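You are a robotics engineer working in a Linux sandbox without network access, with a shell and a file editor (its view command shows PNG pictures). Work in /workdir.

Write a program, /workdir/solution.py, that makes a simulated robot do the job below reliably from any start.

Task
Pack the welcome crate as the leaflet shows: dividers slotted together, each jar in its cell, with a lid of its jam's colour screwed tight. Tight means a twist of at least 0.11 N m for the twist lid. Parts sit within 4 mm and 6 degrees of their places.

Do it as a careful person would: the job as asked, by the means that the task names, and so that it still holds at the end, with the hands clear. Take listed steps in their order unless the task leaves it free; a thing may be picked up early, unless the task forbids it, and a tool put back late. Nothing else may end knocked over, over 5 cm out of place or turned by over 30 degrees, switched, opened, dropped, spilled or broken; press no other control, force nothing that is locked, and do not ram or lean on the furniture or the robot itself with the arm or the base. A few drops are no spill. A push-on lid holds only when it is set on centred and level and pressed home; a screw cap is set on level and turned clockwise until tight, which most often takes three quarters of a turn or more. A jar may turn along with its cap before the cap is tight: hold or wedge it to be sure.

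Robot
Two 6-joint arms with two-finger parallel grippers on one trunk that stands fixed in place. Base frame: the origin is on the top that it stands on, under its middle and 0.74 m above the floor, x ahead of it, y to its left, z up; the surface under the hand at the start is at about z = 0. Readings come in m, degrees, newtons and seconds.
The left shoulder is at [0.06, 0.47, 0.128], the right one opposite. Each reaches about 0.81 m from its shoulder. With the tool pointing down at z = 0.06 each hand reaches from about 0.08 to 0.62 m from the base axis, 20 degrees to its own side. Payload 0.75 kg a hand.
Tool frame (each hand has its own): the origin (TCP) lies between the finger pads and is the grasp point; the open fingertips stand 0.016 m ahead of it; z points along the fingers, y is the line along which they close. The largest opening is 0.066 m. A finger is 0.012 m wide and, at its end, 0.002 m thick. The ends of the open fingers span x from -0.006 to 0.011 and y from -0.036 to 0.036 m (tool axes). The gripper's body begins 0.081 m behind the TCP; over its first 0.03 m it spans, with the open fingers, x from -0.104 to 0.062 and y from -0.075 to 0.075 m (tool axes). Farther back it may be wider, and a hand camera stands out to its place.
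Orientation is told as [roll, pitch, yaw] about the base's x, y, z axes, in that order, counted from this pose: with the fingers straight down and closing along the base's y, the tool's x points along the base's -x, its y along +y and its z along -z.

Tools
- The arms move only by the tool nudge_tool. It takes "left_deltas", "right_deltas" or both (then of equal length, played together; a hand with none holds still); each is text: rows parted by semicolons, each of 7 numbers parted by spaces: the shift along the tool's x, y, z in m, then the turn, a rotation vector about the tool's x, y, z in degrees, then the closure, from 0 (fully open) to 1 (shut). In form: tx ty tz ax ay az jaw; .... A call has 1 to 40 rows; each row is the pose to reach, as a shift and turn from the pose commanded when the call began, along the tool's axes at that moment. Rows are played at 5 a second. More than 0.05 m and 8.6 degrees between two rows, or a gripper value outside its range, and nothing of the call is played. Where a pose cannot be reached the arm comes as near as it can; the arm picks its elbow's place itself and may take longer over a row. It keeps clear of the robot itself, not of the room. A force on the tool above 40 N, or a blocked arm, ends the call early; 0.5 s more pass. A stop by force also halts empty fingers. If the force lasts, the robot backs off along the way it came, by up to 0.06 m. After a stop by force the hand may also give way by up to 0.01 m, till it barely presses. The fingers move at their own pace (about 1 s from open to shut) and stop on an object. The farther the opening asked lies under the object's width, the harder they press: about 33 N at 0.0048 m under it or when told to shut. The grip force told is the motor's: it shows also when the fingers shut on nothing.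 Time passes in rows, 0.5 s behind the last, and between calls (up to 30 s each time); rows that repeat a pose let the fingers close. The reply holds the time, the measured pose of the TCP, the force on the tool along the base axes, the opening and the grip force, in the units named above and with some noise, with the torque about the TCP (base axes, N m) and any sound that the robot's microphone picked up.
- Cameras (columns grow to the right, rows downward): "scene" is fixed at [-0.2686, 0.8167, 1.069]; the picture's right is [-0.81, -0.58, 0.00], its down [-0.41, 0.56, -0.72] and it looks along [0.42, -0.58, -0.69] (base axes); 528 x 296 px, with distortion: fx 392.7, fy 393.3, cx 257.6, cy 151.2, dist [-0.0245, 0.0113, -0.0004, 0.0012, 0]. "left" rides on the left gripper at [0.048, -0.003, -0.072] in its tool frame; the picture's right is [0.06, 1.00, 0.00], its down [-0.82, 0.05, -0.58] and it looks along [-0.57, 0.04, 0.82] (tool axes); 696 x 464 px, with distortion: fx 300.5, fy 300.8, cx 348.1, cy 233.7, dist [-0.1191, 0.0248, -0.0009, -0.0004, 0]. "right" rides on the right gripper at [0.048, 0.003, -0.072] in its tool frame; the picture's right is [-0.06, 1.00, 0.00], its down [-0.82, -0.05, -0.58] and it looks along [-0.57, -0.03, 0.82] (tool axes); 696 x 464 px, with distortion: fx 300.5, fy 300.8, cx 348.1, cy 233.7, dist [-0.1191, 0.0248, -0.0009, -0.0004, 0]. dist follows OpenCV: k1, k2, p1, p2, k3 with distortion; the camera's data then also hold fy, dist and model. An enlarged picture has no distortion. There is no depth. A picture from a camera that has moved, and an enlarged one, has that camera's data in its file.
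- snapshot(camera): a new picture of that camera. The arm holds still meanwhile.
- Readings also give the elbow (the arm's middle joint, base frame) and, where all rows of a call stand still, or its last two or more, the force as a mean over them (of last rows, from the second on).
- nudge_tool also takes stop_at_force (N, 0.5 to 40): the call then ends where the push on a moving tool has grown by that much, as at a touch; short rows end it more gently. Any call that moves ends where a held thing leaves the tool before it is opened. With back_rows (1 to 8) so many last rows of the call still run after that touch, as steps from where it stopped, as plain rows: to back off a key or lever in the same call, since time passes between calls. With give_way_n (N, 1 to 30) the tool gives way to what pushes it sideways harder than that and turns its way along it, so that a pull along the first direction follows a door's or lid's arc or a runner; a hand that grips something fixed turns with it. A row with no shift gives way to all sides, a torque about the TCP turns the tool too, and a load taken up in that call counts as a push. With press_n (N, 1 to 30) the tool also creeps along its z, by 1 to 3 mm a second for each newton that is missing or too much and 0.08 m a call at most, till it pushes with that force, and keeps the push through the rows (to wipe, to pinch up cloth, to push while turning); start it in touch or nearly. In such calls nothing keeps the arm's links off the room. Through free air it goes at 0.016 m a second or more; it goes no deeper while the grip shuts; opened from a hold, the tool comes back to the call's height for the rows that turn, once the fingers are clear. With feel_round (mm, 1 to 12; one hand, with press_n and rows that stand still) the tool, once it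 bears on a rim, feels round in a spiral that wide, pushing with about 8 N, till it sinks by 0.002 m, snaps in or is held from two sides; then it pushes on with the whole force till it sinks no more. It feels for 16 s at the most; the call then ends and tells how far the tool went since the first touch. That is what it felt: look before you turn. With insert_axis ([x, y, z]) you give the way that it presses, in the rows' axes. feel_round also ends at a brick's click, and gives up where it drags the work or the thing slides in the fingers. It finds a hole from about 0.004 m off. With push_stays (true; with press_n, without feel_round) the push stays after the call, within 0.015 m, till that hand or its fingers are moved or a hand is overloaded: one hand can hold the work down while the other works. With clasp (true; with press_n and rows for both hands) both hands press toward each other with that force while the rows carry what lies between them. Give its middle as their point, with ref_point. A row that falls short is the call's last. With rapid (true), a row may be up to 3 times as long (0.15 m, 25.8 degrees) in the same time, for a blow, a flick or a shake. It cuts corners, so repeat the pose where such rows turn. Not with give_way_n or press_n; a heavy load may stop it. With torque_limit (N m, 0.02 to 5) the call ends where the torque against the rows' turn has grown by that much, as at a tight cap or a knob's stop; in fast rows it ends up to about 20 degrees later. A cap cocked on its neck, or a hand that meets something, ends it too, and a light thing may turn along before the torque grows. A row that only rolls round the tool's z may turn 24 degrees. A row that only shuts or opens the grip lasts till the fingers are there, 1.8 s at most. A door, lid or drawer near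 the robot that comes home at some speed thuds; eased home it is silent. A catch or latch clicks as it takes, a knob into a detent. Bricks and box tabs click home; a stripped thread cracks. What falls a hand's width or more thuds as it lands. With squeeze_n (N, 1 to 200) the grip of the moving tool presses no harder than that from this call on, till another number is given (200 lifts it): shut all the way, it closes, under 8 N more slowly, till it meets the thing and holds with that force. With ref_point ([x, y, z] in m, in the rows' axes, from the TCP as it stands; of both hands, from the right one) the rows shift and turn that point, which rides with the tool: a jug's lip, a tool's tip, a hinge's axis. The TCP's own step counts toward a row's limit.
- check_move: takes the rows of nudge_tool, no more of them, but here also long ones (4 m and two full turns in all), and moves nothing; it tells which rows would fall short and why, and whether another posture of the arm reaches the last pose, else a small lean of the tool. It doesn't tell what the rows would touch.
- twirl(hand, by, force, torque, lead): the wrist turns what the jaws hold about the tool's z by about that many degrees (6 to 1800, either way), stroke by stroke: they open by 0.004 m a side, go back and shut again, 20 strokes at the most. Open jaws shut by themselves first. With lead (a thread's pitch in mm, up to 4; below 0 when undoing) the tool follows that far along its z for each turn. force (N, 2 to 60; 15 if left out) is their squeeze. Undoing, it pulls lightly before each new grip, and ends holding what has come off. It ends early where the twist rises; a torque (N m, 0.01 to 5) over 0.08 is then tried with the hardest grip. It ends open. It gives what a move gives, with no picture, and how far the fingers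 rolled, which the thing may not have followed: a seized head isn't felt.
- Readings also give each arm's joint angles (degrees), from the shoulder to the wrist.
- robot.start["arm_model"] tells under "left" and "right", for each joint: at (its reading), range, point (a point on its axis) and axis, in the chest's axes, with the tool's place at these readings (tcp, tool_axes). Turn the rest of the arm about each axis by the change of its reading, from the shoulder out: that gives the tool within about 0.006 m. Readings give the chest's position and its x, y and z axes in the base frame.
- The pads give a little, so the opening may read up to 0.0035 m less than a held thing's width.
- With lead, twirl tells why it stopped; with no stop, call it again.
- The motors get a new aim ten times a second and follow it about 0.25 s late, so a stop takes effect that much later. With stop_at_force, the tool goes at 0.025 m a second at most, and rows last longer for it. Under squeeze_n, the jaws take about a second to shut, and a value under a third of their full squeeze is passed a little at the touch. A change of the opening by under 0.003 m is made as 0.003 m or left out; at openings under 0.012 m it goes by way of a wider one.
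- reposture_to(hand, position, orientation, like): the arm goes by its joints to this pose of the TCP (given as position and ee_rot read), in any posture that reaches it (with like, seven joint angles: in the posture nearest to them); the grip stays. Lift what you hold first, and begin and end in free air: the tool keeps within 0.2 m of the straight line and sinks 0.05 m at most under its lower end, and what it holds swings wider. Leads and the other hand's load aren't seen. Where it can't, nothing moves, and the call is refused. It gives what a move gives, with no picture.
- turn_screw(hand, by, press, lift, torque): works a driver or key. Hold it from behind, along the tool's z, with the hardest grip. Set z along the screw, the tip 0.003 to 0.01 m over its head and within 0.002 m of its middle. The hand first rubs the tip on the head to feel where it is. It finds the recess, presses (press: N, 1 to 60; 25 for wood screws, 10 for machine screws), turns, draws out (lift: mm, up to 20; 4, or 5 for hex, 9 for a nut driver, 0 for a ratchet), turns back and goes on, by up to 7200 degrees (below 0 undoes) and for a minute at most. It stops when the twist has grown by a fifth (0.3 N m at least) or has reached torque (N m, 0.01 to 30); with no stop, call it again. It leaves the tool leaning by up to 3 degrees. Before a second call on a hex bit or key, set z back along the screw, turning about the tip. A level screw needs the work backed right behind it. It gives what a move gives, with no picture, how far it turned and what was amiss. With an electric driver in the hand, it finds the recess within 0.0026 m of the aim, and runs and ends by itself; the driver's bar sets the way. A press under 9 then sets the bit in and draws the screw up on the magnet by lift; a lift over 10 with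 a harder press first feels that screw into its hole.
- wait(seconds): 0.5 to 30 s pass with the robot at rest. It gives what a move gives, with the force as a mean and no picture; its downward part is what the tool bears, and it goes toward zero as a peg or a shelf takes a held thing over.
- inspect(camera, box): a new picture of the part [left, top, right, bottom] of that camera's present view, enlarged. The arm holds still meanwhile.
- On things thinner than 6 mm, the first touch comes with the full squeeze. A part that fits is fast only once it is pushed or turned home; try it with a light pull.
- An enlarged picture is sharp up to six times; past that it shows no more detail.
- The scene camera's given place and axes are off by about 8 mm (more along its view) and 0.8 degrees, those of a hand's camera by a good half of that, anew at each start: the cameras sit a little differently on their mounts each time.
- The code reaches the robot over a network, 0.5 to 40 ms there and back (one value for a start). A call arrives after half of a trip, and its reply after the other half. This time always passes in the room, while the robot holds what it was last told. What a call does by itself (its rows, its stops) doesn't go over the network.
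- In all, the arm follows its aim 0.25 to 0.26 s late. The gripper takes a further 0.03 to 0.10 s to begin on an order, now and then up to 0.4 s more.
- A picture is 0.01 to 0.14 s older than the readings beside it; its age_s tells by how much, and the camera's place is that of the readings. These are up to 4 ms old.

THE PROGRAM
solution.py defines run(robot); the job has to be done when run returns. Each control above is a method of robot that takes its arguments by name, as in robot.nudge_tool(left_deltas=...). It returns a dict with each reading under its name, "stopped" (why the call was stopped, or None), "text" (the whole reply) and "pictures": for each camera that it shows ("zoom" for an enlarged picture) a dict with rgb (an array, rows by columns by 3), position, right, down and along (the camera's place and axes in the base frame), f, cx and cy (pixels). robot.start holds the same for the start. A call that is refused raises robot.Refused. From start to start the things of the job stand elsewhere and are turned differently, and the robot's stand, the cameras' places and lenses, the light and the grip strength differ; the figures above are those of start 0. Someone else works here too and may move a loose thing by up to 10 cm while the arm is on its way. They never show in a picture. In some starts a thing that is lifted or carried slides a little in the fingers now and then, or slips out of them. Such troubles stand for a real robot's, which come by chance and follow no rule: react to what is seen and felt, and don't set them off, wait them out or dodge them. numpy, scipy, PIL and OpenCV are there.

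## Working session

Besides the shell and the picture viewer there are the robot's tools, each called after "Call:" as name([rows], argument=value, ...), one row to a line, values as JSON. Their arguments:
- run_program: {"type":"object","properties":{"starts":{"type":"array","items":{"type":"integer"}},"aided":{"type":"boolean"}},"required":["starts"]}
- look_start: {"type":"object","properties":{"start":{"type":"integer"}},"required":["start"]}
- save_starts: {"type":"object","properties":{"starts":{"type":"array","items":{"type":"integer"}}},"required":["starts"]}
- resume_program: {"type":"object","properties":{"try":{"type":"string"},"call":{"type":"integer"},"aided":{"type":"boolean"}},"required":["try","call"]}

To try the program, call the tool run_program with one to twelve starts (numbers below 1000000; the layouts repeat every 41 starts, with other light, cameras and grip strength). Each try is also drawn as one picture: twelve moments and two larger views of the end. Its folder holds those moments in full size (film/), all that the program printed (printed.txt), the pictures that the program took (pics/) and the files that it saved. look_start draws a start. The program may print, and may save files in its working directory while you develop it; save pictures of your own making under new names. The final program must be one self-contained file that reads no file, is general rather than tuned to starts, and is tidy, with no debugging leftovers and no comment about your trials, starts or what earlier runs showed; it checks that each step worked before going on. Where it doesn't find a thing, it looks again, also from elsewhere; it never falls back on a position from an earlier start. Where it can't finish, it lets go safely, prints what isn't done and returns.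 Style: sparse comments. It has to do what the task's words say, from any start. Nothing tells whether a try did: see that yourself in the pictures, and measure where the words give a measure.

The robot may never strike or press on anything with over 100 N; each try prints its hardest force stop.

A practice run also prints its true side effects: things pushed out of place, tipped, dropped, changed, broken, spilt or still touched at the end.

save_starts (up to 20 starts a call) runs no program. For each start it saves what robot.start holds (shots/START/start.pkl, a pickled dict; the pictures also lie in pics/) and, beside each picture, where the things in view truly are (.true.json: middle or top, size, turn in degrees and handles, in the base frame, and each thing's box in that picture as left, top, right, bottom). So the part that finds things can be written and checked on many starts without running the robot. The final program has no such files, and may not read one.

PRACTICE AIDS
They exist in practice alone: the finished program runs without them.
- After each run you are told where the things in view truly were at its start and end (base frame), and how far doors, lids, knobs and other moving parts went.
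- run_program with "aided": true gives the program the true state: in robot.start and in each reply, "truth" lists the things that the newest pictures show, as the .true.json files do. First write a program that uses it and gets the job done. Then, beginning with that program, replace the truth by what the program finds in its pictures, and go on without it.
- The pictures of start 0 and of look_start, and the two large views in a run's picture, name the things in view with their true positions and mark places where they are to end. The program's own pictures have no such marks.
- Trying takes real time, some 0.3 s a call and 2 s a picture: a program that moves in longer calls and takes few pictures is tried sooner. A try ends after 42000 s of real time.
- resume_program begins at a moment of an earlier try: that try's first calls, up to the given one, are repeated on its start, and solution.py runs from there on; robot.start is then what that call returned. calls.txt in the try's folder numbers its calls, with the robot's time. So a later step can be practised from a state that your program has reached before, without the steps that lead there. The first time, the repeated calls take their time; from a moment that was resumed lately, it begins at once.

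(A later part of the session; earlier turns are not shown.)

View /workdir/view/m.png

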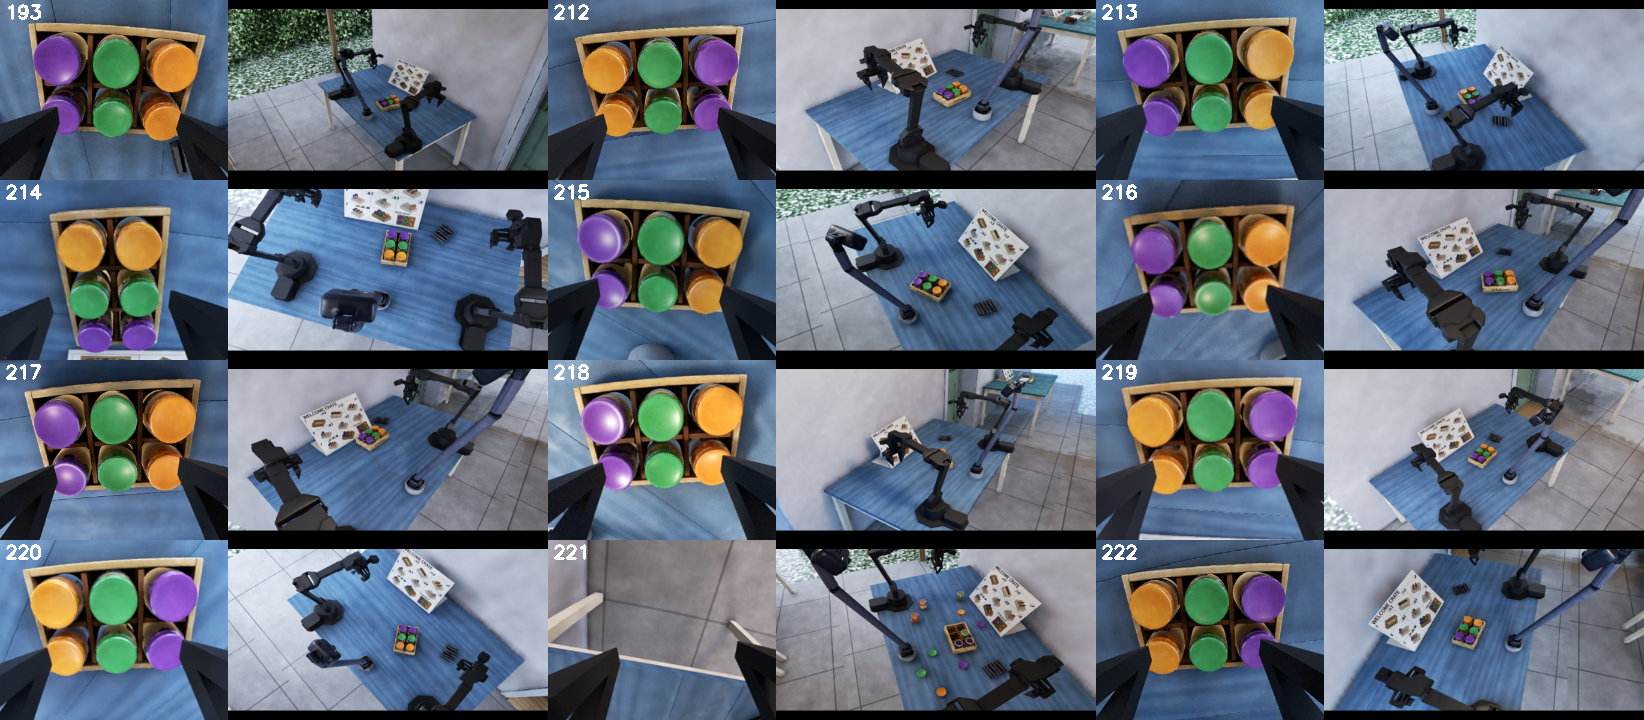

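Call:
run_program(starts=[223,224,225,226,227,228,229,230,231,232,233,234], aided=false)

```text
start 223: the program ran to its end; ended at 1196 s after 901 calls; force stops 0; side effects: none; picture: runs/061_start223/film.png
truly, at the start (base frame, m): welcome crate middle [0.326, -0.096, 0.023], turned -85.0 degrees; long divider middle [0.563, -0.371, 0.027], turned -100.0 degrees; short divider middle [0.523, -0.364, 0.027], turned -100.0 degrees; short divider middle [0.484, -0.357, 0.027], turned -100.0 degrees; small damson jam jar middle [0.478, 0.057, 0.033], turned -93.0 degrees; small damson jam jar middle [0.424, 0.394, 0.033], turned -18.0 degrees; small gooseberry jam jar middle [0.399, 0.203, 0.033], turned 73.0 degrees; small gooseberry jam jar middle [0.194, 0.186, 0.033], turned 53.0 degrees; small marmalade jar middle [0.561, 0.298, 0.033], turned -134.0 degrees; small marmalade jar middle [0.094, 0.24, 0.033], turned 171.0 degrees; twist lid middle [0.093, -0.168, 0.006], turned 105.0 degrees; twist lid middle [0.186, -0.345, 0.006], turned 4.0 degrees; twist lid middle [0.198, -0.241, 0.006], turned -162.0 degrees; twist lid middle [0.256, -0.409, 0.006], turned 6.0 degrees; twist lid middle [0.407, -0.475, 0.006], turned 22.0 degrees; twist lid middle [0.252, 0.102, 0.006], turned 105.0 degrees
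truly, at the end (base frame, m): welcome crate middle [0.265, -0.039, 0.023], turned 4.0 degrees; long divider middle [0.266, -0.039, 0.025], turned -176.0 degrees; short divider middle [0.297, -0.037, 0.025], turned -87.0 degrees; short divider middle [0.235, -0.041, 0.025], turned -86.0 degrees; small damson jam jar middle [0.324, -0.005, 0.039], turned -131.0 degrees; small damson jam jar middle [0.328, -0.067, 0.039], turned 52.0 degrees; small gooseberry jam jar middle [0.268, -0.071, 0.039], turned 147.0 degrees; small gooseberry jam jar middle [0.261, -0.008, 0.039], turned 36.0 degrees; small marmalade jar middle [0.205, -0.074, 0.039], turned 150.0 degrees; small marmalade jar middle [0.201, -0.012, 0.039], turned 163.0 degrees; twist lid middle [0.324, -0.005, 0.069], turned -9.0 degrees; twist lid middle [0.328, -0.067, 0.069], turned -157.0 degrees; twist lid middle [0.261, -0.008, 0.069], turned 56.0 degrees; twist lid middle [0.268, -0.071, 0.069], turned -103.0 degrees; twist lid middle [0.205, -0.074, 0.069], turned -65.0 degrees; twist lid middle [0.201, -0.012, 0.069], turned -60.0 degrees
damson lid: the lid has been moved
The crate is packed.

start 224: the program ran to its end; ended at 1314 s after 1004 calls; force stops 0; side effects: none; picture: runs/061_start224/film.png
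truly, at the start (base frame, m): welcome crate middle [0.405, 0.021, 0.023], turned 109.0 degrees; long divider middle [0.419, -0.385, 0.027], turned -122.0 degrees; short divider middle [0.385, -0.364, 0.027], turned -122.0 degrees; short divider middle [0.351, -0.342, 0.027], turned -122.0 degrees; small damson jam jar middle [0.187, 0.146, 0.033], turned 30.0 degrees; small damson jam jar middle [0.275, 0.181, 0.033], turned 87.0 degrees; small gooseberry jam jar middle [0.438, 0.268, 0.033], turned -151.0 degrees; small gooseberry jam jar middle [0.421, 0.368, 0.033], turned 45.0 degrees; small marmalade jar middle [0.217, 0.343, 0.033], turned -95.0 degrees; small marmalade jar middle [0.356, 0.229, 0.033], turned -170.0 degrees; twist lid middle [0.108, 0.02, 0.006], turned -100.0 degrees; twist lid middle [0.195, -0.285, 0.006], turned -94.0 degrees; twist lid middle [0.185, -0.375, 0.006], turned -163.0 degrees; twist lid middle [0.38, -0.221, 0.006], turned 178.0 degrees; twist lid middle [0.273, -0.139, 0.006], turned -77.0 degrees; twist lid middle [0.634, -0.236, 0.006], turned 83.0 degrees
truly, at the end (base frame, m): welcome crate middle [0.231, 0.007, 0.023], turned 109.0 degrees; long divider middle [0.231, 0.007, 0.025], turned -71.0 degrees; short divider middle [0.22, 0.037, 0.025], turned 20.0 degrees; short divider middle [0.24, -0.022, 0.025], turned -161.0 degrees; small damson jam jar middle [0.181, 0.057, 0.039], turned -24.0 degrees; small damson jam jar middle [0.239, 0.076, 0.039], turned 38.0 degrees; small gooseberry jam jar middle [0.2, -0.004, 0.039], turned 135.0 degrees; small gooseberry jam jar middle [0.26, 0.018, 0.039], turned -34.0 degrees; small marmalade jar middle [0.28, -0.042, 0.039], turned -17.0 degrees; small marmalade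 jar middle [0.222, -0.062, 0.039], turned -76.0 degrees; twist lid middle [0.239, 0.076, 0.069], turned 66.0 degrees; twist lid middle [0.181, 0.057, 0.069], turned 107.0 degrees; twist lid middle [0.26, 0.018, 0.069], turned 68.0 degrees; twist lid middle [0.2, -0.004, 0.069], turned 52.0 degrees; twist lid middle [0.28, -0.042, 0.069], turned 90.0 degrees; twist lid middle [0.222, -0.062, 0.069], turned -16.0 degrees
gooseberry jar: it slipped out of the fingers
marmalade jar: the jar has been moved
marmalade jar: it slipped out of the fingers
The crate is packed.

start 225: the program ran to its end; ended at 1189 s after 877 calls; force stops 0; side effects: none; picture: runs/061_start225/film.png
truly, at the start (base frame, m): welcome crate middle [0.417, 0.074, 0.023], turned 54.0 degrees; long divider middle [0.574, -0.241, 0.027], turned -109.0 degrees; short divider middle [0.536, -0.228, 0.027], turned -109.0 degrees; short divider middle [0.498, -0.215, 0.027], turned -109.0 degrees; small damson jam jar middle [0.443, 0.249, 0.033], turned -90.0 degrees; small damson jam jar middle [0.184, 0.145, 0.033], turned 93.0 degrees; small gooseberry jam jar middle [0.175, 0.359, 0.033], turned 67.0 degrees; small gooseberry jam jar middle [0.396, 0.459, 0.033], turned 126.0 degrees; small marmalade jar middle [0.341, 0.248, 0.033], turned -20.0 degrees; small marmalade jar middle [0.255, 0.265, 0.033], turned -113.0 degrees; twist lid middle [0.498, -0.406, 0.006], turned 155.0 degrees; twist lid middle [0.449, -0.103, 0.006], turned -97.0 degrees; twist lid middle [0.289, -0.357, 0.006], turned 142.0 degrees; twist lid middle [0.321, -0.195, 0.006], turned -164.0 degrees; twist lid middle [0.165, -0.042, 0.006], turned 89.0 degrees; twist lid middle [0.25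, -0.072, 0.006], turned -153.0 degrees
truly, at the end (base frame, m): welcome crate middle [0.294, -0.014, 0.023], turned 69.0 degrees; long divider middle [0.295, -0.014, 0.025], turned -111.0 degrees; short divider middle [0.284, -0.043, 0.025], turned 160.0 degrees; short divider middle [0.305, 0.015, 0.025], turned -21.0 degrees; small damson jam jar middle [0.244, -0.062, 0.039], turned -134.0 degrees; small damson jam jar middle [0.301, -0.084, 0.039], turned 66.0 degrees; small gooseberry jam jar middle [0.323, -0.026, 0.039], turned -102.0 degrees; small gooseberry jam jar middle [0.266, -0.005, 0.039], turned 50.0 degrees; small marmalade jar middle [0.287, 0.056, 0.039], turned -67.0 degrees; small marmalade jar middle [0.345, 0.033, 0.039], turned -127.0 degrees; twist lid middle [0.244, -0.062, 0.069], turned 74.0 degrees; twist lid middle [0.301, -0.084, 0.069], turned 132.0 degrees; twist lid middle [0.323, -0.026, 0.069], turned 19.0 degrees; twist lid middle [0.266, -0.005, 0.069], turned 69.0 degrees; twist lid middle [0.287, 0.056, 0.069], turned -91.0 degrees; twist lid middle [0.345, 0.033, 0.069], turned 95.0 degrees
The crate is packed.

start 226: the program ran to its end; ended at 1345 s after 997 calls; force stops 0; side effects: none; picture: runs/061_start226/film.png
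truly, at the start (base frame, m): welcome crate middle [0.197, -0.046, 0.023], turned -12.0 degrees; long divider middle [0.525, -0.284, 0.027], turned -64.0 degrees; short divider middle [0.489, -0.302, 0.027], turned -64.0 degrees; short divider middle [0.453, -0.32, 0.027], turned -64.0 degrees; small damson jam jar middle [0.216, 0.138, 0.033], turned 139.0 degrees; small damson jam jar middle [0.319, 0.105, 0.033], turned 1.0 degrees; small gooseberry jam jar middle [0.083, 0.268, 0.033], turned -68.0 degrees; small gooseberry jam jar middle [0.266, 0.468, 0.033], turned 31.0 degrees; small marmalade jar middle [0.088, 0.139, 0.033], turned -68.0 degrees; small marmalade jar middle [0.277, 0.311, 0.033], turned 74.0 degrees; twist lid middle [0.187, -0.278, 0.006], turned 101.0 degrees; twist lid middle [0.315, -0.356, 0.006], turned 94.0 degrees; twist lid middle [0.404, -0.142, 0.006], turned 122.0 degrees; twist lid middle [0.266, -0.205, 0.006], turned -126.0 degrees; twist lid middle [0.188, -0.386, 0.006], turned -168.0 degrees; twist lid middle [0.048, -0.314, 0.006], turned 131.0 degrees
truly, at the end (base frame, m): welcome crate middle [0.253, -0.038, 0.023], turned -13.0 degrees; long divider middle [0.254, -0.038, 0.025], turned -13.0 degrees; short divider middle [0.224, -0.031, 0.025], turned 74.0 degrees; short divider middle [0.284, -0.045, 0.025], turned 77.0 degrees; small damson jam jar middle [0.186, -0.054, 0.039], turned -52.0 degrees; small damson jam jar middle [0.201, 0.005, 0.039], turned -138.0 degrees; small gooseberry jam jar middle [0.248, -0.07, 0.039], turned 142.0 degrees; small gooseberry jam jar middle [0.262, -0.008, 0.039], turned -72.0 degrees; small marmalade jar middle [0.306, -0.084, 0.039], turned -81.0 degrees; small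 marmalade jar middle [0.321, -0.022, 0.039], turned 155.0 degrees; twist lid middle [0.186, -0.054, 0.069], turned -34.0 degrees; twist lid middle [0.201, 0.005, 0.069], turned -16.0 degrees; twist lid middle [0.248, -0.07, 0.069], turned 0.0 degrees; twist lid middle [0.262, -0.008, 0.069], turned 85.0 degrees; twist lid middle [0.321, -0.022, 0.069], turned 58.0 degrees; twist lid middle [0.306, -0.084, 0.069], turned -70.0 degrees
damson jar: the jar has been moved
damson jar: it slipped out of the fingers
The crate is packed.

start 227: the program ran to its end; ended at 1184 s after 873 calls; force stops 0; side effects: none; picture: runs/061_start227/film.png
truly, at the start (base frame, m): welcome crate middle [0.183, 0.023, 0.023], turned -49.0 degrees; long divider middle [0.524, -0.251, 0.027], turned -81.0 degrees; short divider middle [0.484, -0.258, 0.027], turned -81.0 degrees; short divider middle [0.445, -0.264, 0.027], turned -81.0 degrees; small damson jam jar middle [0.403, 0.112, 0.033], turned -146.0 degrees; small damson jam jar middle [0.526, 0.453, 0.033], turned -84.0 degrees; small gooseberry jam jar middle [0.492, 0.22, 0.033], turned -23.0 degrees; small gooseberry jam jar middle [0.176, 0.238, 0.033], turned 98.0 degrees; small marmalade jar middle [0.262, 0.247, 0.033], turned 114.0 degrees; small marmalade jar middle [0.432, 0.32, 0.033], turned -51.0 degrees; twist lid middle [0.038, -0.312, 0.006], turned 91.0 degrees; twist lid middle [0.044, -0.169, 0.006], turned -168.0 degrees; twist lid middle [0.168, -0.323, 0.006], turned 165.0 degrees; twist lid middle [0.308, -0.256, 0.006], turned -48.0 degrees; twist lid middle [0.203, -0.174, 0.006], turned 117.0 degrees; twist lid middle [0.416, -0.053, 0.006], turned 120.0 degrees
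truly, at the end (base frame, m): welcome crate middle [0.253, -0.008, 0.023], turned -50.0 degrees; long divider middle [0.253, -0.008, 0.025], turned -50.0 degrees; short divider middle [0.233, 0.015, 0.025], turned -141.0 degrees; short divider middle [0.273, -0.032, 0.025], turned -140.0 degrees; small damson jam jar middle [0.188, 0.021, 0.039], turned 157.0 degrees; small damson jam jar middle [0.236, 0.06, 0.039], turned 171.0 degrees; small gooseberry jam jar middle [0.276, 0.011, 0.039], turned -79.0 degrees; small gooseberry jam jar middle [0.229, -0.029, 0.039], turned 80.0 degrees; small marmalade jar middle [0.268, -0.076, 0.039], turned -152.0 degrees; small marmalade jar middle [0.316, -0.035, 0.039], turned -107.0 degrees; twist lid middle [0.236, 0.06, 0.069], turned -117.0 degrees; twist lid middle [0.188, 0.021, 0.069], turned 18.0 degrees; twist lid middle [0.229, -0.029, 0.069], turned 25.0 degrees; twist lid middle [0.276, 0.011, 0.069], turned 174.0 degrees; twist lid middle [0.268, -0.076, 0.069], turned -39.0 degrees; twist lid middle [0.316, -0.035, 0.069], turned -9.0 degrees
damson jar: the jar has been moved
The crate is packed.

start 228: the program ran to its end; ended at 2678 s after 1256 calls; force stops 0; side effects: none; picture: runs/061_start228/film.png
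truly, at the start (base frame, m): welcome crate middle [0.36, -0.057, 0.023], turned 42.0 degrees; long divider middle [0.529, -0.467, 0.027], turned -113.0 degrees; short divider middle [0.492, -0.451, 0.027], turned -113.0 degrees; short divider middle [0.455, -0.435, 0.027], turned -113.0 degrees; small damson jam jar middle [0.105, -0.237, 0.033], turned 16.0 degrees; small damson jam jar middle [0.158, 0.048, 0.033], turned 117.0 degrees; small gooseberry jam jar middle [0.175, -0.037, 0.033], turned 116.0 degrees; small gooseberry jam jar middle [0.14, 0.182, 0.033], turned 35.0 degrees; small marmalade jar middle [0.47, 0.125, 0.033], turned 19.0 degrees; small marmalade jar middle [0.256, 0.202, 0.033], turned -21.0 degrees; twist lid middle [0.373, -0.488, 0.006], turned 143.0 degrees; twist lid middle [0.242, -0.377, 0.006], turned 74.0 degrees; twist lid middle [0.127, -0.596, 0.006], turned 101.0 degrees; twist lid middle [0.391, -0.23, 0.006], turned -9.0 degrees; twist lid middle [0.265, -0.484, 0.006], turned 83.0 degrees; twist lid middle [0.364, -0.313, 0.006], turned 82.0 degrees
truly, at the end (base frame, m): welcome crate middle [0.318, -0.052, 0.023], turned -3.0 degrees; long divider middle [0.319, -0.052, 0.025], turned 177.0 degrees; short divider middle [0.35, -0.054, 0.025], turned -92.0 degrees; short divider middle [0.288, -0.051, 0.025], turned -101.0 degrees; small damson jam jar middle [0.38, -0.025, 0.039], turned 118.0 degrees; small damson jam jar middle [0.256, -0.017, 0.056], turned 97.0 degrees; small gooseberry jam jar middle [0.175, -0.037, 0.033], turned 116.0 degrees; small gooseberry jam jar middle [0.14, 0.182, 0.033], turned 35.0 degrees; small marmalade jar middle [0.47, 0.125, 0.033], turned 19.0 degrees; small marmalade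 jar middle [0.256, 0.202, 0.033], turned -21.0 degrees; twist lid middle [0.373, -0.488, 0.006], turned 143.0 degrees; twist lid middle [0.242, -0.377, 0.006], turned 74.0 degrees; twist lid middle [0.391, -0.23, 0.006], turned -9.0 degrees; twist lid middle [0.265, -0.484, 0.006], turned 83.0 degrees; twist lid middle [0.364, -0.313, 0.006], turned 82.0 degrees; divider stand middle [0.49, -0.45, 0.01], turned -113.0 degrees
damson jar: it slipped out of the fingers
damson jar: it slipped out of the fingers
damson jar: not found on the table: damson jar
damson jar: not found on the table: damson jar
damson jar: not found on the table: damson jar
damson jar: not found on the table: damson jar
damson jar: not found on the table: damson jar
damson jar: not found on the table: damson jar
damson jar: not found on the table: damson jar
damson jar: not found on the table: damson jar
Not done: damson jar, gooseberry jar, gooseberry jar, marmalade jar, marmalade jar, damson lid, damson lid, gooseberry lid, gooseberry lid, marmalade lid, marmalade lid, centring the jars

start 229: the program ran to its end; ended at 1215 s after 898 calls; force stops 0; side effects: none; picture: runs/061_start229/film.png
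truly, at the start (base frame, m): welcome crate middle [0.167, 0.181, 0.023], turned -178.0 degrees; long divider middle [0.562, -0.119, 0.027], turned -82.0 degrees; short divider middle [0.522, -0.125, 0.027], turned -82.0 degrees; short divider middle [0.483, -0.13, 0.027], turned -82.0 degrees; small damson jam jar middle [0.319, 0.616, 0.033], turned -85.0 degrees; small damson jam jar middle [0.361, 0.519, 0.033], turned -152.0 degrees; small gooseberry jam jar middle [0.398, 0.385, 0.033], turned 85.0 degrees; small gooseberry jam jar middle [0.207, 0.574, 0.033], turned -133.0 degrees; small marmalade jar middle [0.459, 0.522, 0.033], turned 163.0 degrees; small marmalade jar middle [0.399, 0.264, 0.033], turned -25.0 degrees; twist lid middle [0.152, -0.267, 0.006], turned -160.0 degrees; twist lid middle [0.457, 0.033, 0.006], turned 135.0 degrees; twist lid middle [0.225, 0.055, 0.006], turned -176.0 degrees; twist lid middle [0.449, -0.236, 0.006], turned -107.0 degrees; twist lid middle [0.342, 0.164, 0.006], turned 126.0 degrees; twist lid middle [0.246, -0.168, 0.006], turned 17.0 degrees
truly, at the end (base frame, m): welcome crate middle [0.255, -0.014, 0.023], turned -163.0 degrees; long divider middle [0.255, -0.014, 0.025], turned -163.0 degrees; short divider middle [0.284, -0.005, 0.025], turned -71.0 degrees; short divider middle [0.225, -0.023, 0.025], turned -73.0 degrees; small damson jam jar middle [0.305, 0.034, 0.039], turned 176.0 degrees; small damson jam jar middle [0.323, -0.026, 0.039], turned -111.0 degrees; small gooseberry jam jar middle [0.263, -0.042, 0.039], turned -111.0 degrees; small gooseberry jam jar middle [0.244, 0.017, 0.039], turned 115.0 degrees; small marmalade jar middle [0.203, -0.061, 0.039], turned -71.0 degrees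; small marmalade jar middle [0.185, -0.001, 0.039], turned -80.0 degrees; twist lid middle [0.323, -0.026, 0.069], turned 31.0 degrees; twist lid middle [0.305, 0.034, 0.069], turned 74.0 degrees; twist lid middle [0.244, 0.017, 0.069], turned 37.0 degrees; twist lid middle [0.263, -0.042, 0.069], turned 131.0 degrees; twist lid middle [0.185, -0.001, 0.069], turned -54.0 degrees; twist lid middle [0.203, -0.061, 0.069], turned -140.0 degrees
The crate is packed.

start 230: the program ran to its end; ended at 600 s after 420 calls; force stops 0; side effects: none; picture: runs/061_start230/film.png
truly, at the start (base frame, m): welcome crate middle [0.323, 0.046, 0.023], turned -169.0 degrees; long divider middle [0.522, -0.258, 0.027], turned -102.0 degrees; short divider middle [0.483, -0.25, 0.027], turned -102.0 degrees; short divider middle [0.444, -0.241, 0.027], turned -102.0 degrees; small damson jam jar middle [0.248, 0.192, 0.033], turned -40.0 degrees; small damson jam jar middle [-0.035, 0.311, 0.033], turned -180.0 degrees; small gooseberry jam jar middle [-0.003, 0.23, 0.033], turned -120.0 degrees; small gooseberry jam jar middle [0.336, 0.277, 0.033], turned -88.0 degrees; small marmalade jar middle [0.344, 0.185, 0.033], turned -12.0 degrees; small marmalade jar middle [0.15, 0.078, 0.033], turned -17.0 degrees; twist lid middle [0.151, -0.091, 0.006], turned -99.0 degrees; twist lid middle [0.111, -0.202, 0.006], turned -65.0 degrees; twist lid middle [0.304, -0.224, 0.006], turned 83.0 degrees; twist lid middle [0.169, -0.304, 0.006], turned 69.0 degrees; twist lid middle [0.228, -0.175, 0.006], turned 65.0 degrees; twist lid middle [0.089, 0.18, 0.006], turned 126.0 degrees
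truly, at the end (base frame, m): welcome crate middle [0.282, -0.024, 0.023], turned -169.0 degrees; long divider middle [0.281, -0.024, 0.025], turned 10.0 degrees; short divider middle [0.312, -0.019, 0.025], turned -79.0 degrees; short divider middle [0.251, -0.03, 0.025], turned -80.0 degrees; small damson jam jar middle [0.338, 0.018, 0.039], turned -44.0 degrees; small damson jam jar middle [0.238, 0.131, 0.033], turned -127.0 degrees; small gooseberry jam jar middle [-0.003, 0.23, 0.033], turned -120.0 degrees; small gooseberry jam jar middle [0.336, 0.277, 0.033], turned -88.0 degrees; small marmalade jar middle [0.344, 0.185, 0.033], turned -12.0 degrees; small marmalade jar middle [0.15, 0.078, 0.033], turned -17.0 degrees; twist lid middle [0.151, -0.091, 0.006], turned -99.0 degrees; twist lid middle [0.111, -0.202, 0.006], turned -65.0 degrees; twist lid middle [0.304, -0.224, 0.006], turned 83.0 degrees; twist lid middle [0.169, -0.304, 0.006], turned 69.0 degrees; twist lid middle [0.228, -0.175, 0.006], turned 65.0 degrees; twist lid middle [0.089, 0.18, 0.006], turned 126.0 degrees
damson jar: it slipped out of the fingers
damson jar: there is no room to put the jar down
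damson jar: there is no room to put the jar down
damson jar: there is no room to put the jar down
damson jar: there is no room to put the jar down
damson jar: there is no room to put the jar down
damson jar: there is no room to put the jar down
damson jar: there is no room to put the jar down
damson jar: there is no room to put the jar down
damson jar: there is no room to put the jar down
Not done: damson jar, gooseberry jar, gooseberry jar, marmalade jar, marmalade jar, damson lid, damson lid, gooseberry lid, gooseberry lid, marmalade lid, marmalade lid, centring the jars

start 231: the program ran to its end; ended at 1261 s after 957 calls; force stops 1, the hardest at 40 N; side effects: none; picture: runs/061_start231/film.png
truly, at the start (base frame, m): welcome crate middle [0.311, 0.048, 0.023], turned -88.0 degrees; long divider middle [0.501, -0.257, 0.027], turned -84.0 degrees; short divider middle [0.461, -0.261, 0.027], turned -84.0 degrees; short divider middle [0.422, -0.266, 0.027], turned -84.0 degrees; small damson jam jar middle [0.176, 0.044, 0.033], turned -151.0 degrees; small damson jam jar middle [0.378, 0.255, 0.033], turned -43.0 degrees; small gooseberry jam jar middle [0.473, 0.267, 0.033], turned -111.0 degrees; small gooseberry jam jar middle [0.494, 0.161, 0.033], turned 127.0 degrees; small marmalade jar middle [0.303, 0.44, 0.033], turned 50.0 degrees; small marmalade jar middle [0.09, 0.34, 0.033], turned -91.0 degrees; twist lid middle [0.333, -0.348, 0.006], turned -89.0 degrees; twist lid middle [0.301, -0.13, 0.006], turned 74.0 degrees; twist lid middle [0.579, -0.222, 0.006], turned 32.0 degrees; twist lid middle [0.18, -0.359, 0.006], turned 165.0 degrees; twist lid middle [0.444, -0.026, 0.006], turned 114.0 degrees;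 twist lid middle [0.425, -0.128, 0.006], turned 162.0 degrees
truly, at the end (base frame, m): welcome crate middle [0.264, -0.042, 0.023], turned -118.0 degrees; long divider middle [0.263, -0.042, 0.025], turned -118.0 degrees; short divider middle [0.278, -0.015, 0.025], turned -27.0 degrees; short divider middle [0.249, -0.069, 0.025], turned -28.0 degrees; small damson jam jar middle [0.265, 0.029, 0.039], turned -143.0 degrees; small damson jam jar middle [0.319, 0.0, 0.039], turned 131.0 degrees; small gooseberry jam jar middle [0.292, -0.058, 0.039], turned 10.0 degrees; small gooseberry jam jar middle [0.237, -0.029, 0.039], turned 79.0 degrees; small marmalade jar middle [0.264, -0.112, 0.039], turned 120.0 degrees; small marmalade jar middle [0.209, -0.081, 0.039], turned 26.0 degrees; twist lid middle [0.319, 0.0, 0.069], turned 154.0 degrees; twist lid middle [0.265, 0.029, 0.069], turned -64.0 degrees; twist lid middle [0.237, -0.029, 0.069], turned 19.0 degrees; twist lid middle [0.292, -0.058, 0.069], turned 41.0 degrees; twist lid middle [0.264, -0.112, 0.069], turned -14.0 degrees; twist lid middle [0.209, -0.081, 0.069], turned 44.0 degrees
marmalade jar: the jar did not go home
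damson lid: the lid did not go onto the neck
The crate is packed.

start 232: the program ran to its end; ended at 1232 s after 925 calls; force stops 1, the hardest at 40 N; side effects: none; picture: runs/061_start232/film.png
truly, at the start (base frame, m): welcome crate middle [0.383, -0.029, 0.023], turned -29.0 degrees; long divider middle [0.48, -0.302, 0.027], turned -97.0 degrees; short divider middle [0.44, -0.297, 0.027], turned -97.0 degrees; short divider middle [0.401, -0.292, 0.027], turned -97.0 degrees; small damson jam jar middle [0.161, 0.096, 0.033], turned 155.0 degrees; small damson jam jar middle [0.407, 0.223, 0.033], turned 145.0 degrees; small gooseberry jam jar middle [0.542, 0.365, 0.033], turned -50.0 degrees; small gooseberry jam jar middle [0.349, 0.126, 0.033], turned 176.0 degrees; small marmalade jar middle [0.177, 0.34, 0.033], turned 155.0 degrees; small marmalade jar middle [0.245, 0.222, 0.033], turned 134.0 degrees; twist lid middle [0.099, -0.098, 0.006], turned -108.0 degrees; twist lid middle [0.394, -0.412, 0.006], turned 11.0 degrees; twist lid middle [0.21, -0.169, 0.006], turned 105.0 degrees; twist lid middle [0.079, -0.187, 0.006], turned -95.0 degrees; twist lid middle [0.312, -0.24, 0.006], turned 62.0 degrees; twist lid middle [0.214, -0.01, 0.006], turned 101.0 degrees
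truly, at the end (base frame, m): welcome crate middle [0.319, -0.033, 0.023], turned -104.0 degrees; long divider middle [0.319, -0.034, 0.025], turned -104.0 degrees; short divider middle [0.311, -0.064, 0.025], turned 165.0 degrees; short divider middle [0.327, -0.003, 0.025], turned -16.0 degrees; small damson jam jar middle [0.335, -0.102, 0.039], turned 105.0 degrees; small damson jam jar middle [0.272, -0.086, 0.039], turned -64.0 degrees; small gooseberry jam jar middle [0.29, -0.028, 0.039], turned -122.0 degrees; small gooseberry jam jar middle [0.348, -0.041, 0.039], turned 141.0 degrees; small marmalade jar middle [0.304, 0.035, 0.039], turned 115.0 degrees; small marmalade jar middle [0.363, 0.02, 0.039], turned -32.0 degrees; twist lid middle [0.272, -0.086, 0.069], turned 71.0 degrees; twist lid middle [0.335, -0.102, 0.069], turned -95.0 degrees; twist lid middle [0.29, -0.028, 0.069], turned -43.0 degrees; twist lid middle [0.348, -0.041, 0.069], turned 87.0 degrees; twist lid middle [0.363, 0.02, 0.069], turned -57.0 degrees; twist lid middle [0.304, 0.035, 0.069], turned -107.0 degrees
marmalade lid: the marmalade lid does not show where it was
The crate is packed.

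start 233: the program ran to its end; ended at 1135 s after 875 calls; force stops 0; side effects: none; picture: runs/061_start233/film.png
truly, at the start (base frame, m): welcome crate middle [0.198, -0.127, 0.023], turned 17.0 degrees; long divider middle [0.465, -0.444, 0.027], turned -121.0 degrees; short divider middle [0.431, -0.423, 0.027], turned -121.0 degrees; short divider middle [0.396, -0.402, 0.027], turned -121.0 degrees; small damson jam jar middle [0.251, 0.014, 0.033], turned -79.0 degrees; small damson jam jar middle [0.374, -0.117, 0.033], turned -159.0 degrees; small gooseberry jam jar middle [0.226, 0.35, 0.033], turned -91.0 degrees; small marmalade jar middle [0.171, 0.141, 0.033], turned 90.0 degrees; small marmalade jar middle [0.393, 0.006, 0.033], turned 114.0 degrees; twist lid middle [0.224, -0.51, 0.006], turned 68.0 degrees; twist lid middle [0.358, -0.554, 0.006], turned 115.0 degrees; twist lid middle [0.284, -0.275, 0.006], turned 114.0 degrees; twist lid middle [0.208, -0.319, 0.006], turned -167.0 degrees; twist lid middle [0.15, 0.037, 0.006], turned 119.0 degrees; twist lid middle [0.089, -0.299, 0.006], turned -94.0 degrees; divider stand middle [0.431, -0.423, 0.01], turned -121.0 degrees
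truly, at the end (base frame, m): welcome crate middle [0.2, -0.122, 0.023], turned 17.0 degrees; long divider middle [0.199, -0.123, 0.025], turned -163.0 degrees; short divider middle [0.229, -0.114, 0.025], turned -75.0 degrees; short divider middle [0.169, -0.131, 0.025], turned -73.0 degrees; small damson jam jar middle [0.267, -0.133, 0.039], turned -105.0 degrees; small damson jam jar middle [0.249, -0.077, 0.039], turned -147.0 degrees; small gooseberry jam jar middle [0.19, -0.094, 0.039], turned -16.0 degrees; small gooseberry jam jar middle [0.207, -0.152, 0.039], turned 65.0 degrees; small marmalade jar middle [0.131, -0.11, 0.039], turned 51.0 degrees; small marmalade jar middle [0.149, -0.171, 0.039], turned 126.0 degrees; twist lid middle [0.249, -0.077, 0.069], turned 9.0 degrees; twist lid middle [0.267, -0.133, 0.069], turned 40.0 degrees; twist lid middle [0.207, -0.152, 0.069], turned -2.0 degrees; twist lid middle [0.19, -0.094, 0.069], turned 77.0 degrees; twist lid middle [0.149, -0.171, 0.069], turned -23.0 degrees; twist lid middle [0.131, -0.11, 0.069], turned 14.0 degrees
The crate is packed.

start 234: the program ran to its end; ended at 1294 s after 917 calls; force stops 0; side effects: none; picture: runs/061_start234/film.png
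truly, at the start (base frame, m): welcome crate middle [0.314, 0.141, 0.023], turned 171.0 degrees; long divider middle [0.451, -0.102, 0.027], turned -75.0 degrees; short divider middle [0.413, -0.113, 0.027], turned -75.0 degrees; short divider middle [0.374, -0.124, 0.027], turned -75.0 degrees; small damson jam jar middle [0.447, 0.509, 0.033], turned 134.0 degrees; small damson jam jar middle [0.405, 0.279, 0.033], turned 152.0 degrees; small gooseberry jam jar middle [0.286, 0.376, 0.033], turned 158.0 degrees; small gooseberry jam jar middle [0.429, 0.372, 0.033], turned -166.0 degrees; small marmalade jar middle [0.133, 0.596, 0.033], turned 53.0 degrees; small marmalade jar middle [0.261, 0.585, 0.033], turned 35.0 degrees; twist lid middle [0.077, -0.186, 0.006], turned -91.0 degrees; twist lid middle [0.463, 0.082, 0.006], turned 94.0 degrees; twist lid middle [0.563, -0.13, 0.006], turned 150.0 degrees; twist lid middle [0.176, -0.101, 0.006], turned 141.0 degrees; twist lid middle [0.263, -0.076, 0.006], turned 7.0 degrees; twist lid middle [0.373, -0.317, 0.006], turned 56.0 degrees
truly, at the end (base frame, m): welcome crate middle [0.262, 0.038, 0.023], turned 171.0 degrees; long divider middle [0.262, 0.038, 0.025], turned 171.0 degrees; short divider middle [0.231, 0.043, 0.025], turned -99.0 degrees; short divider middle [0.292, 0.033, 0.025], turned 82.0 degrees; small damson jam jar middle [0.207, 0.079, 0.039], turned 41.0 degrees; small damson jam jar middle [0.195, 0.016, 0.039], turned 104.0 degrees; small gooseberry jam jar middle [0.266, 0.07, 0.039], turned 90.0 degrees; small gooseberry jam jar middle [0.257, 0.006, 0.039], turned 131.0 degrees; small marmalade jar middle [0.318, -0.003, 0.039], turned 36.0 degrees; small marmalade jar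 middle [0.327, 0.059, 0.039], turned -57.0 degrees; twist lid middle [0.195, 0.016, 0.069], turned 101.0 degrees; twist lid middle [0.207, 0.079, 0.069], turned -78.0 degrees; twist lid middle [0.257, 0.006, 0.069], turned 48.0 degrees; twist lid middle [0.266, 0.07, 0.069], turned -4.0 degrees; twist lid middle [0.327, 0.059, 0.069], turned 87.0 degrees; twist lid middle [0.318, -0.003, 0.069], turned -58.0 degrees
The crate is packed.
```

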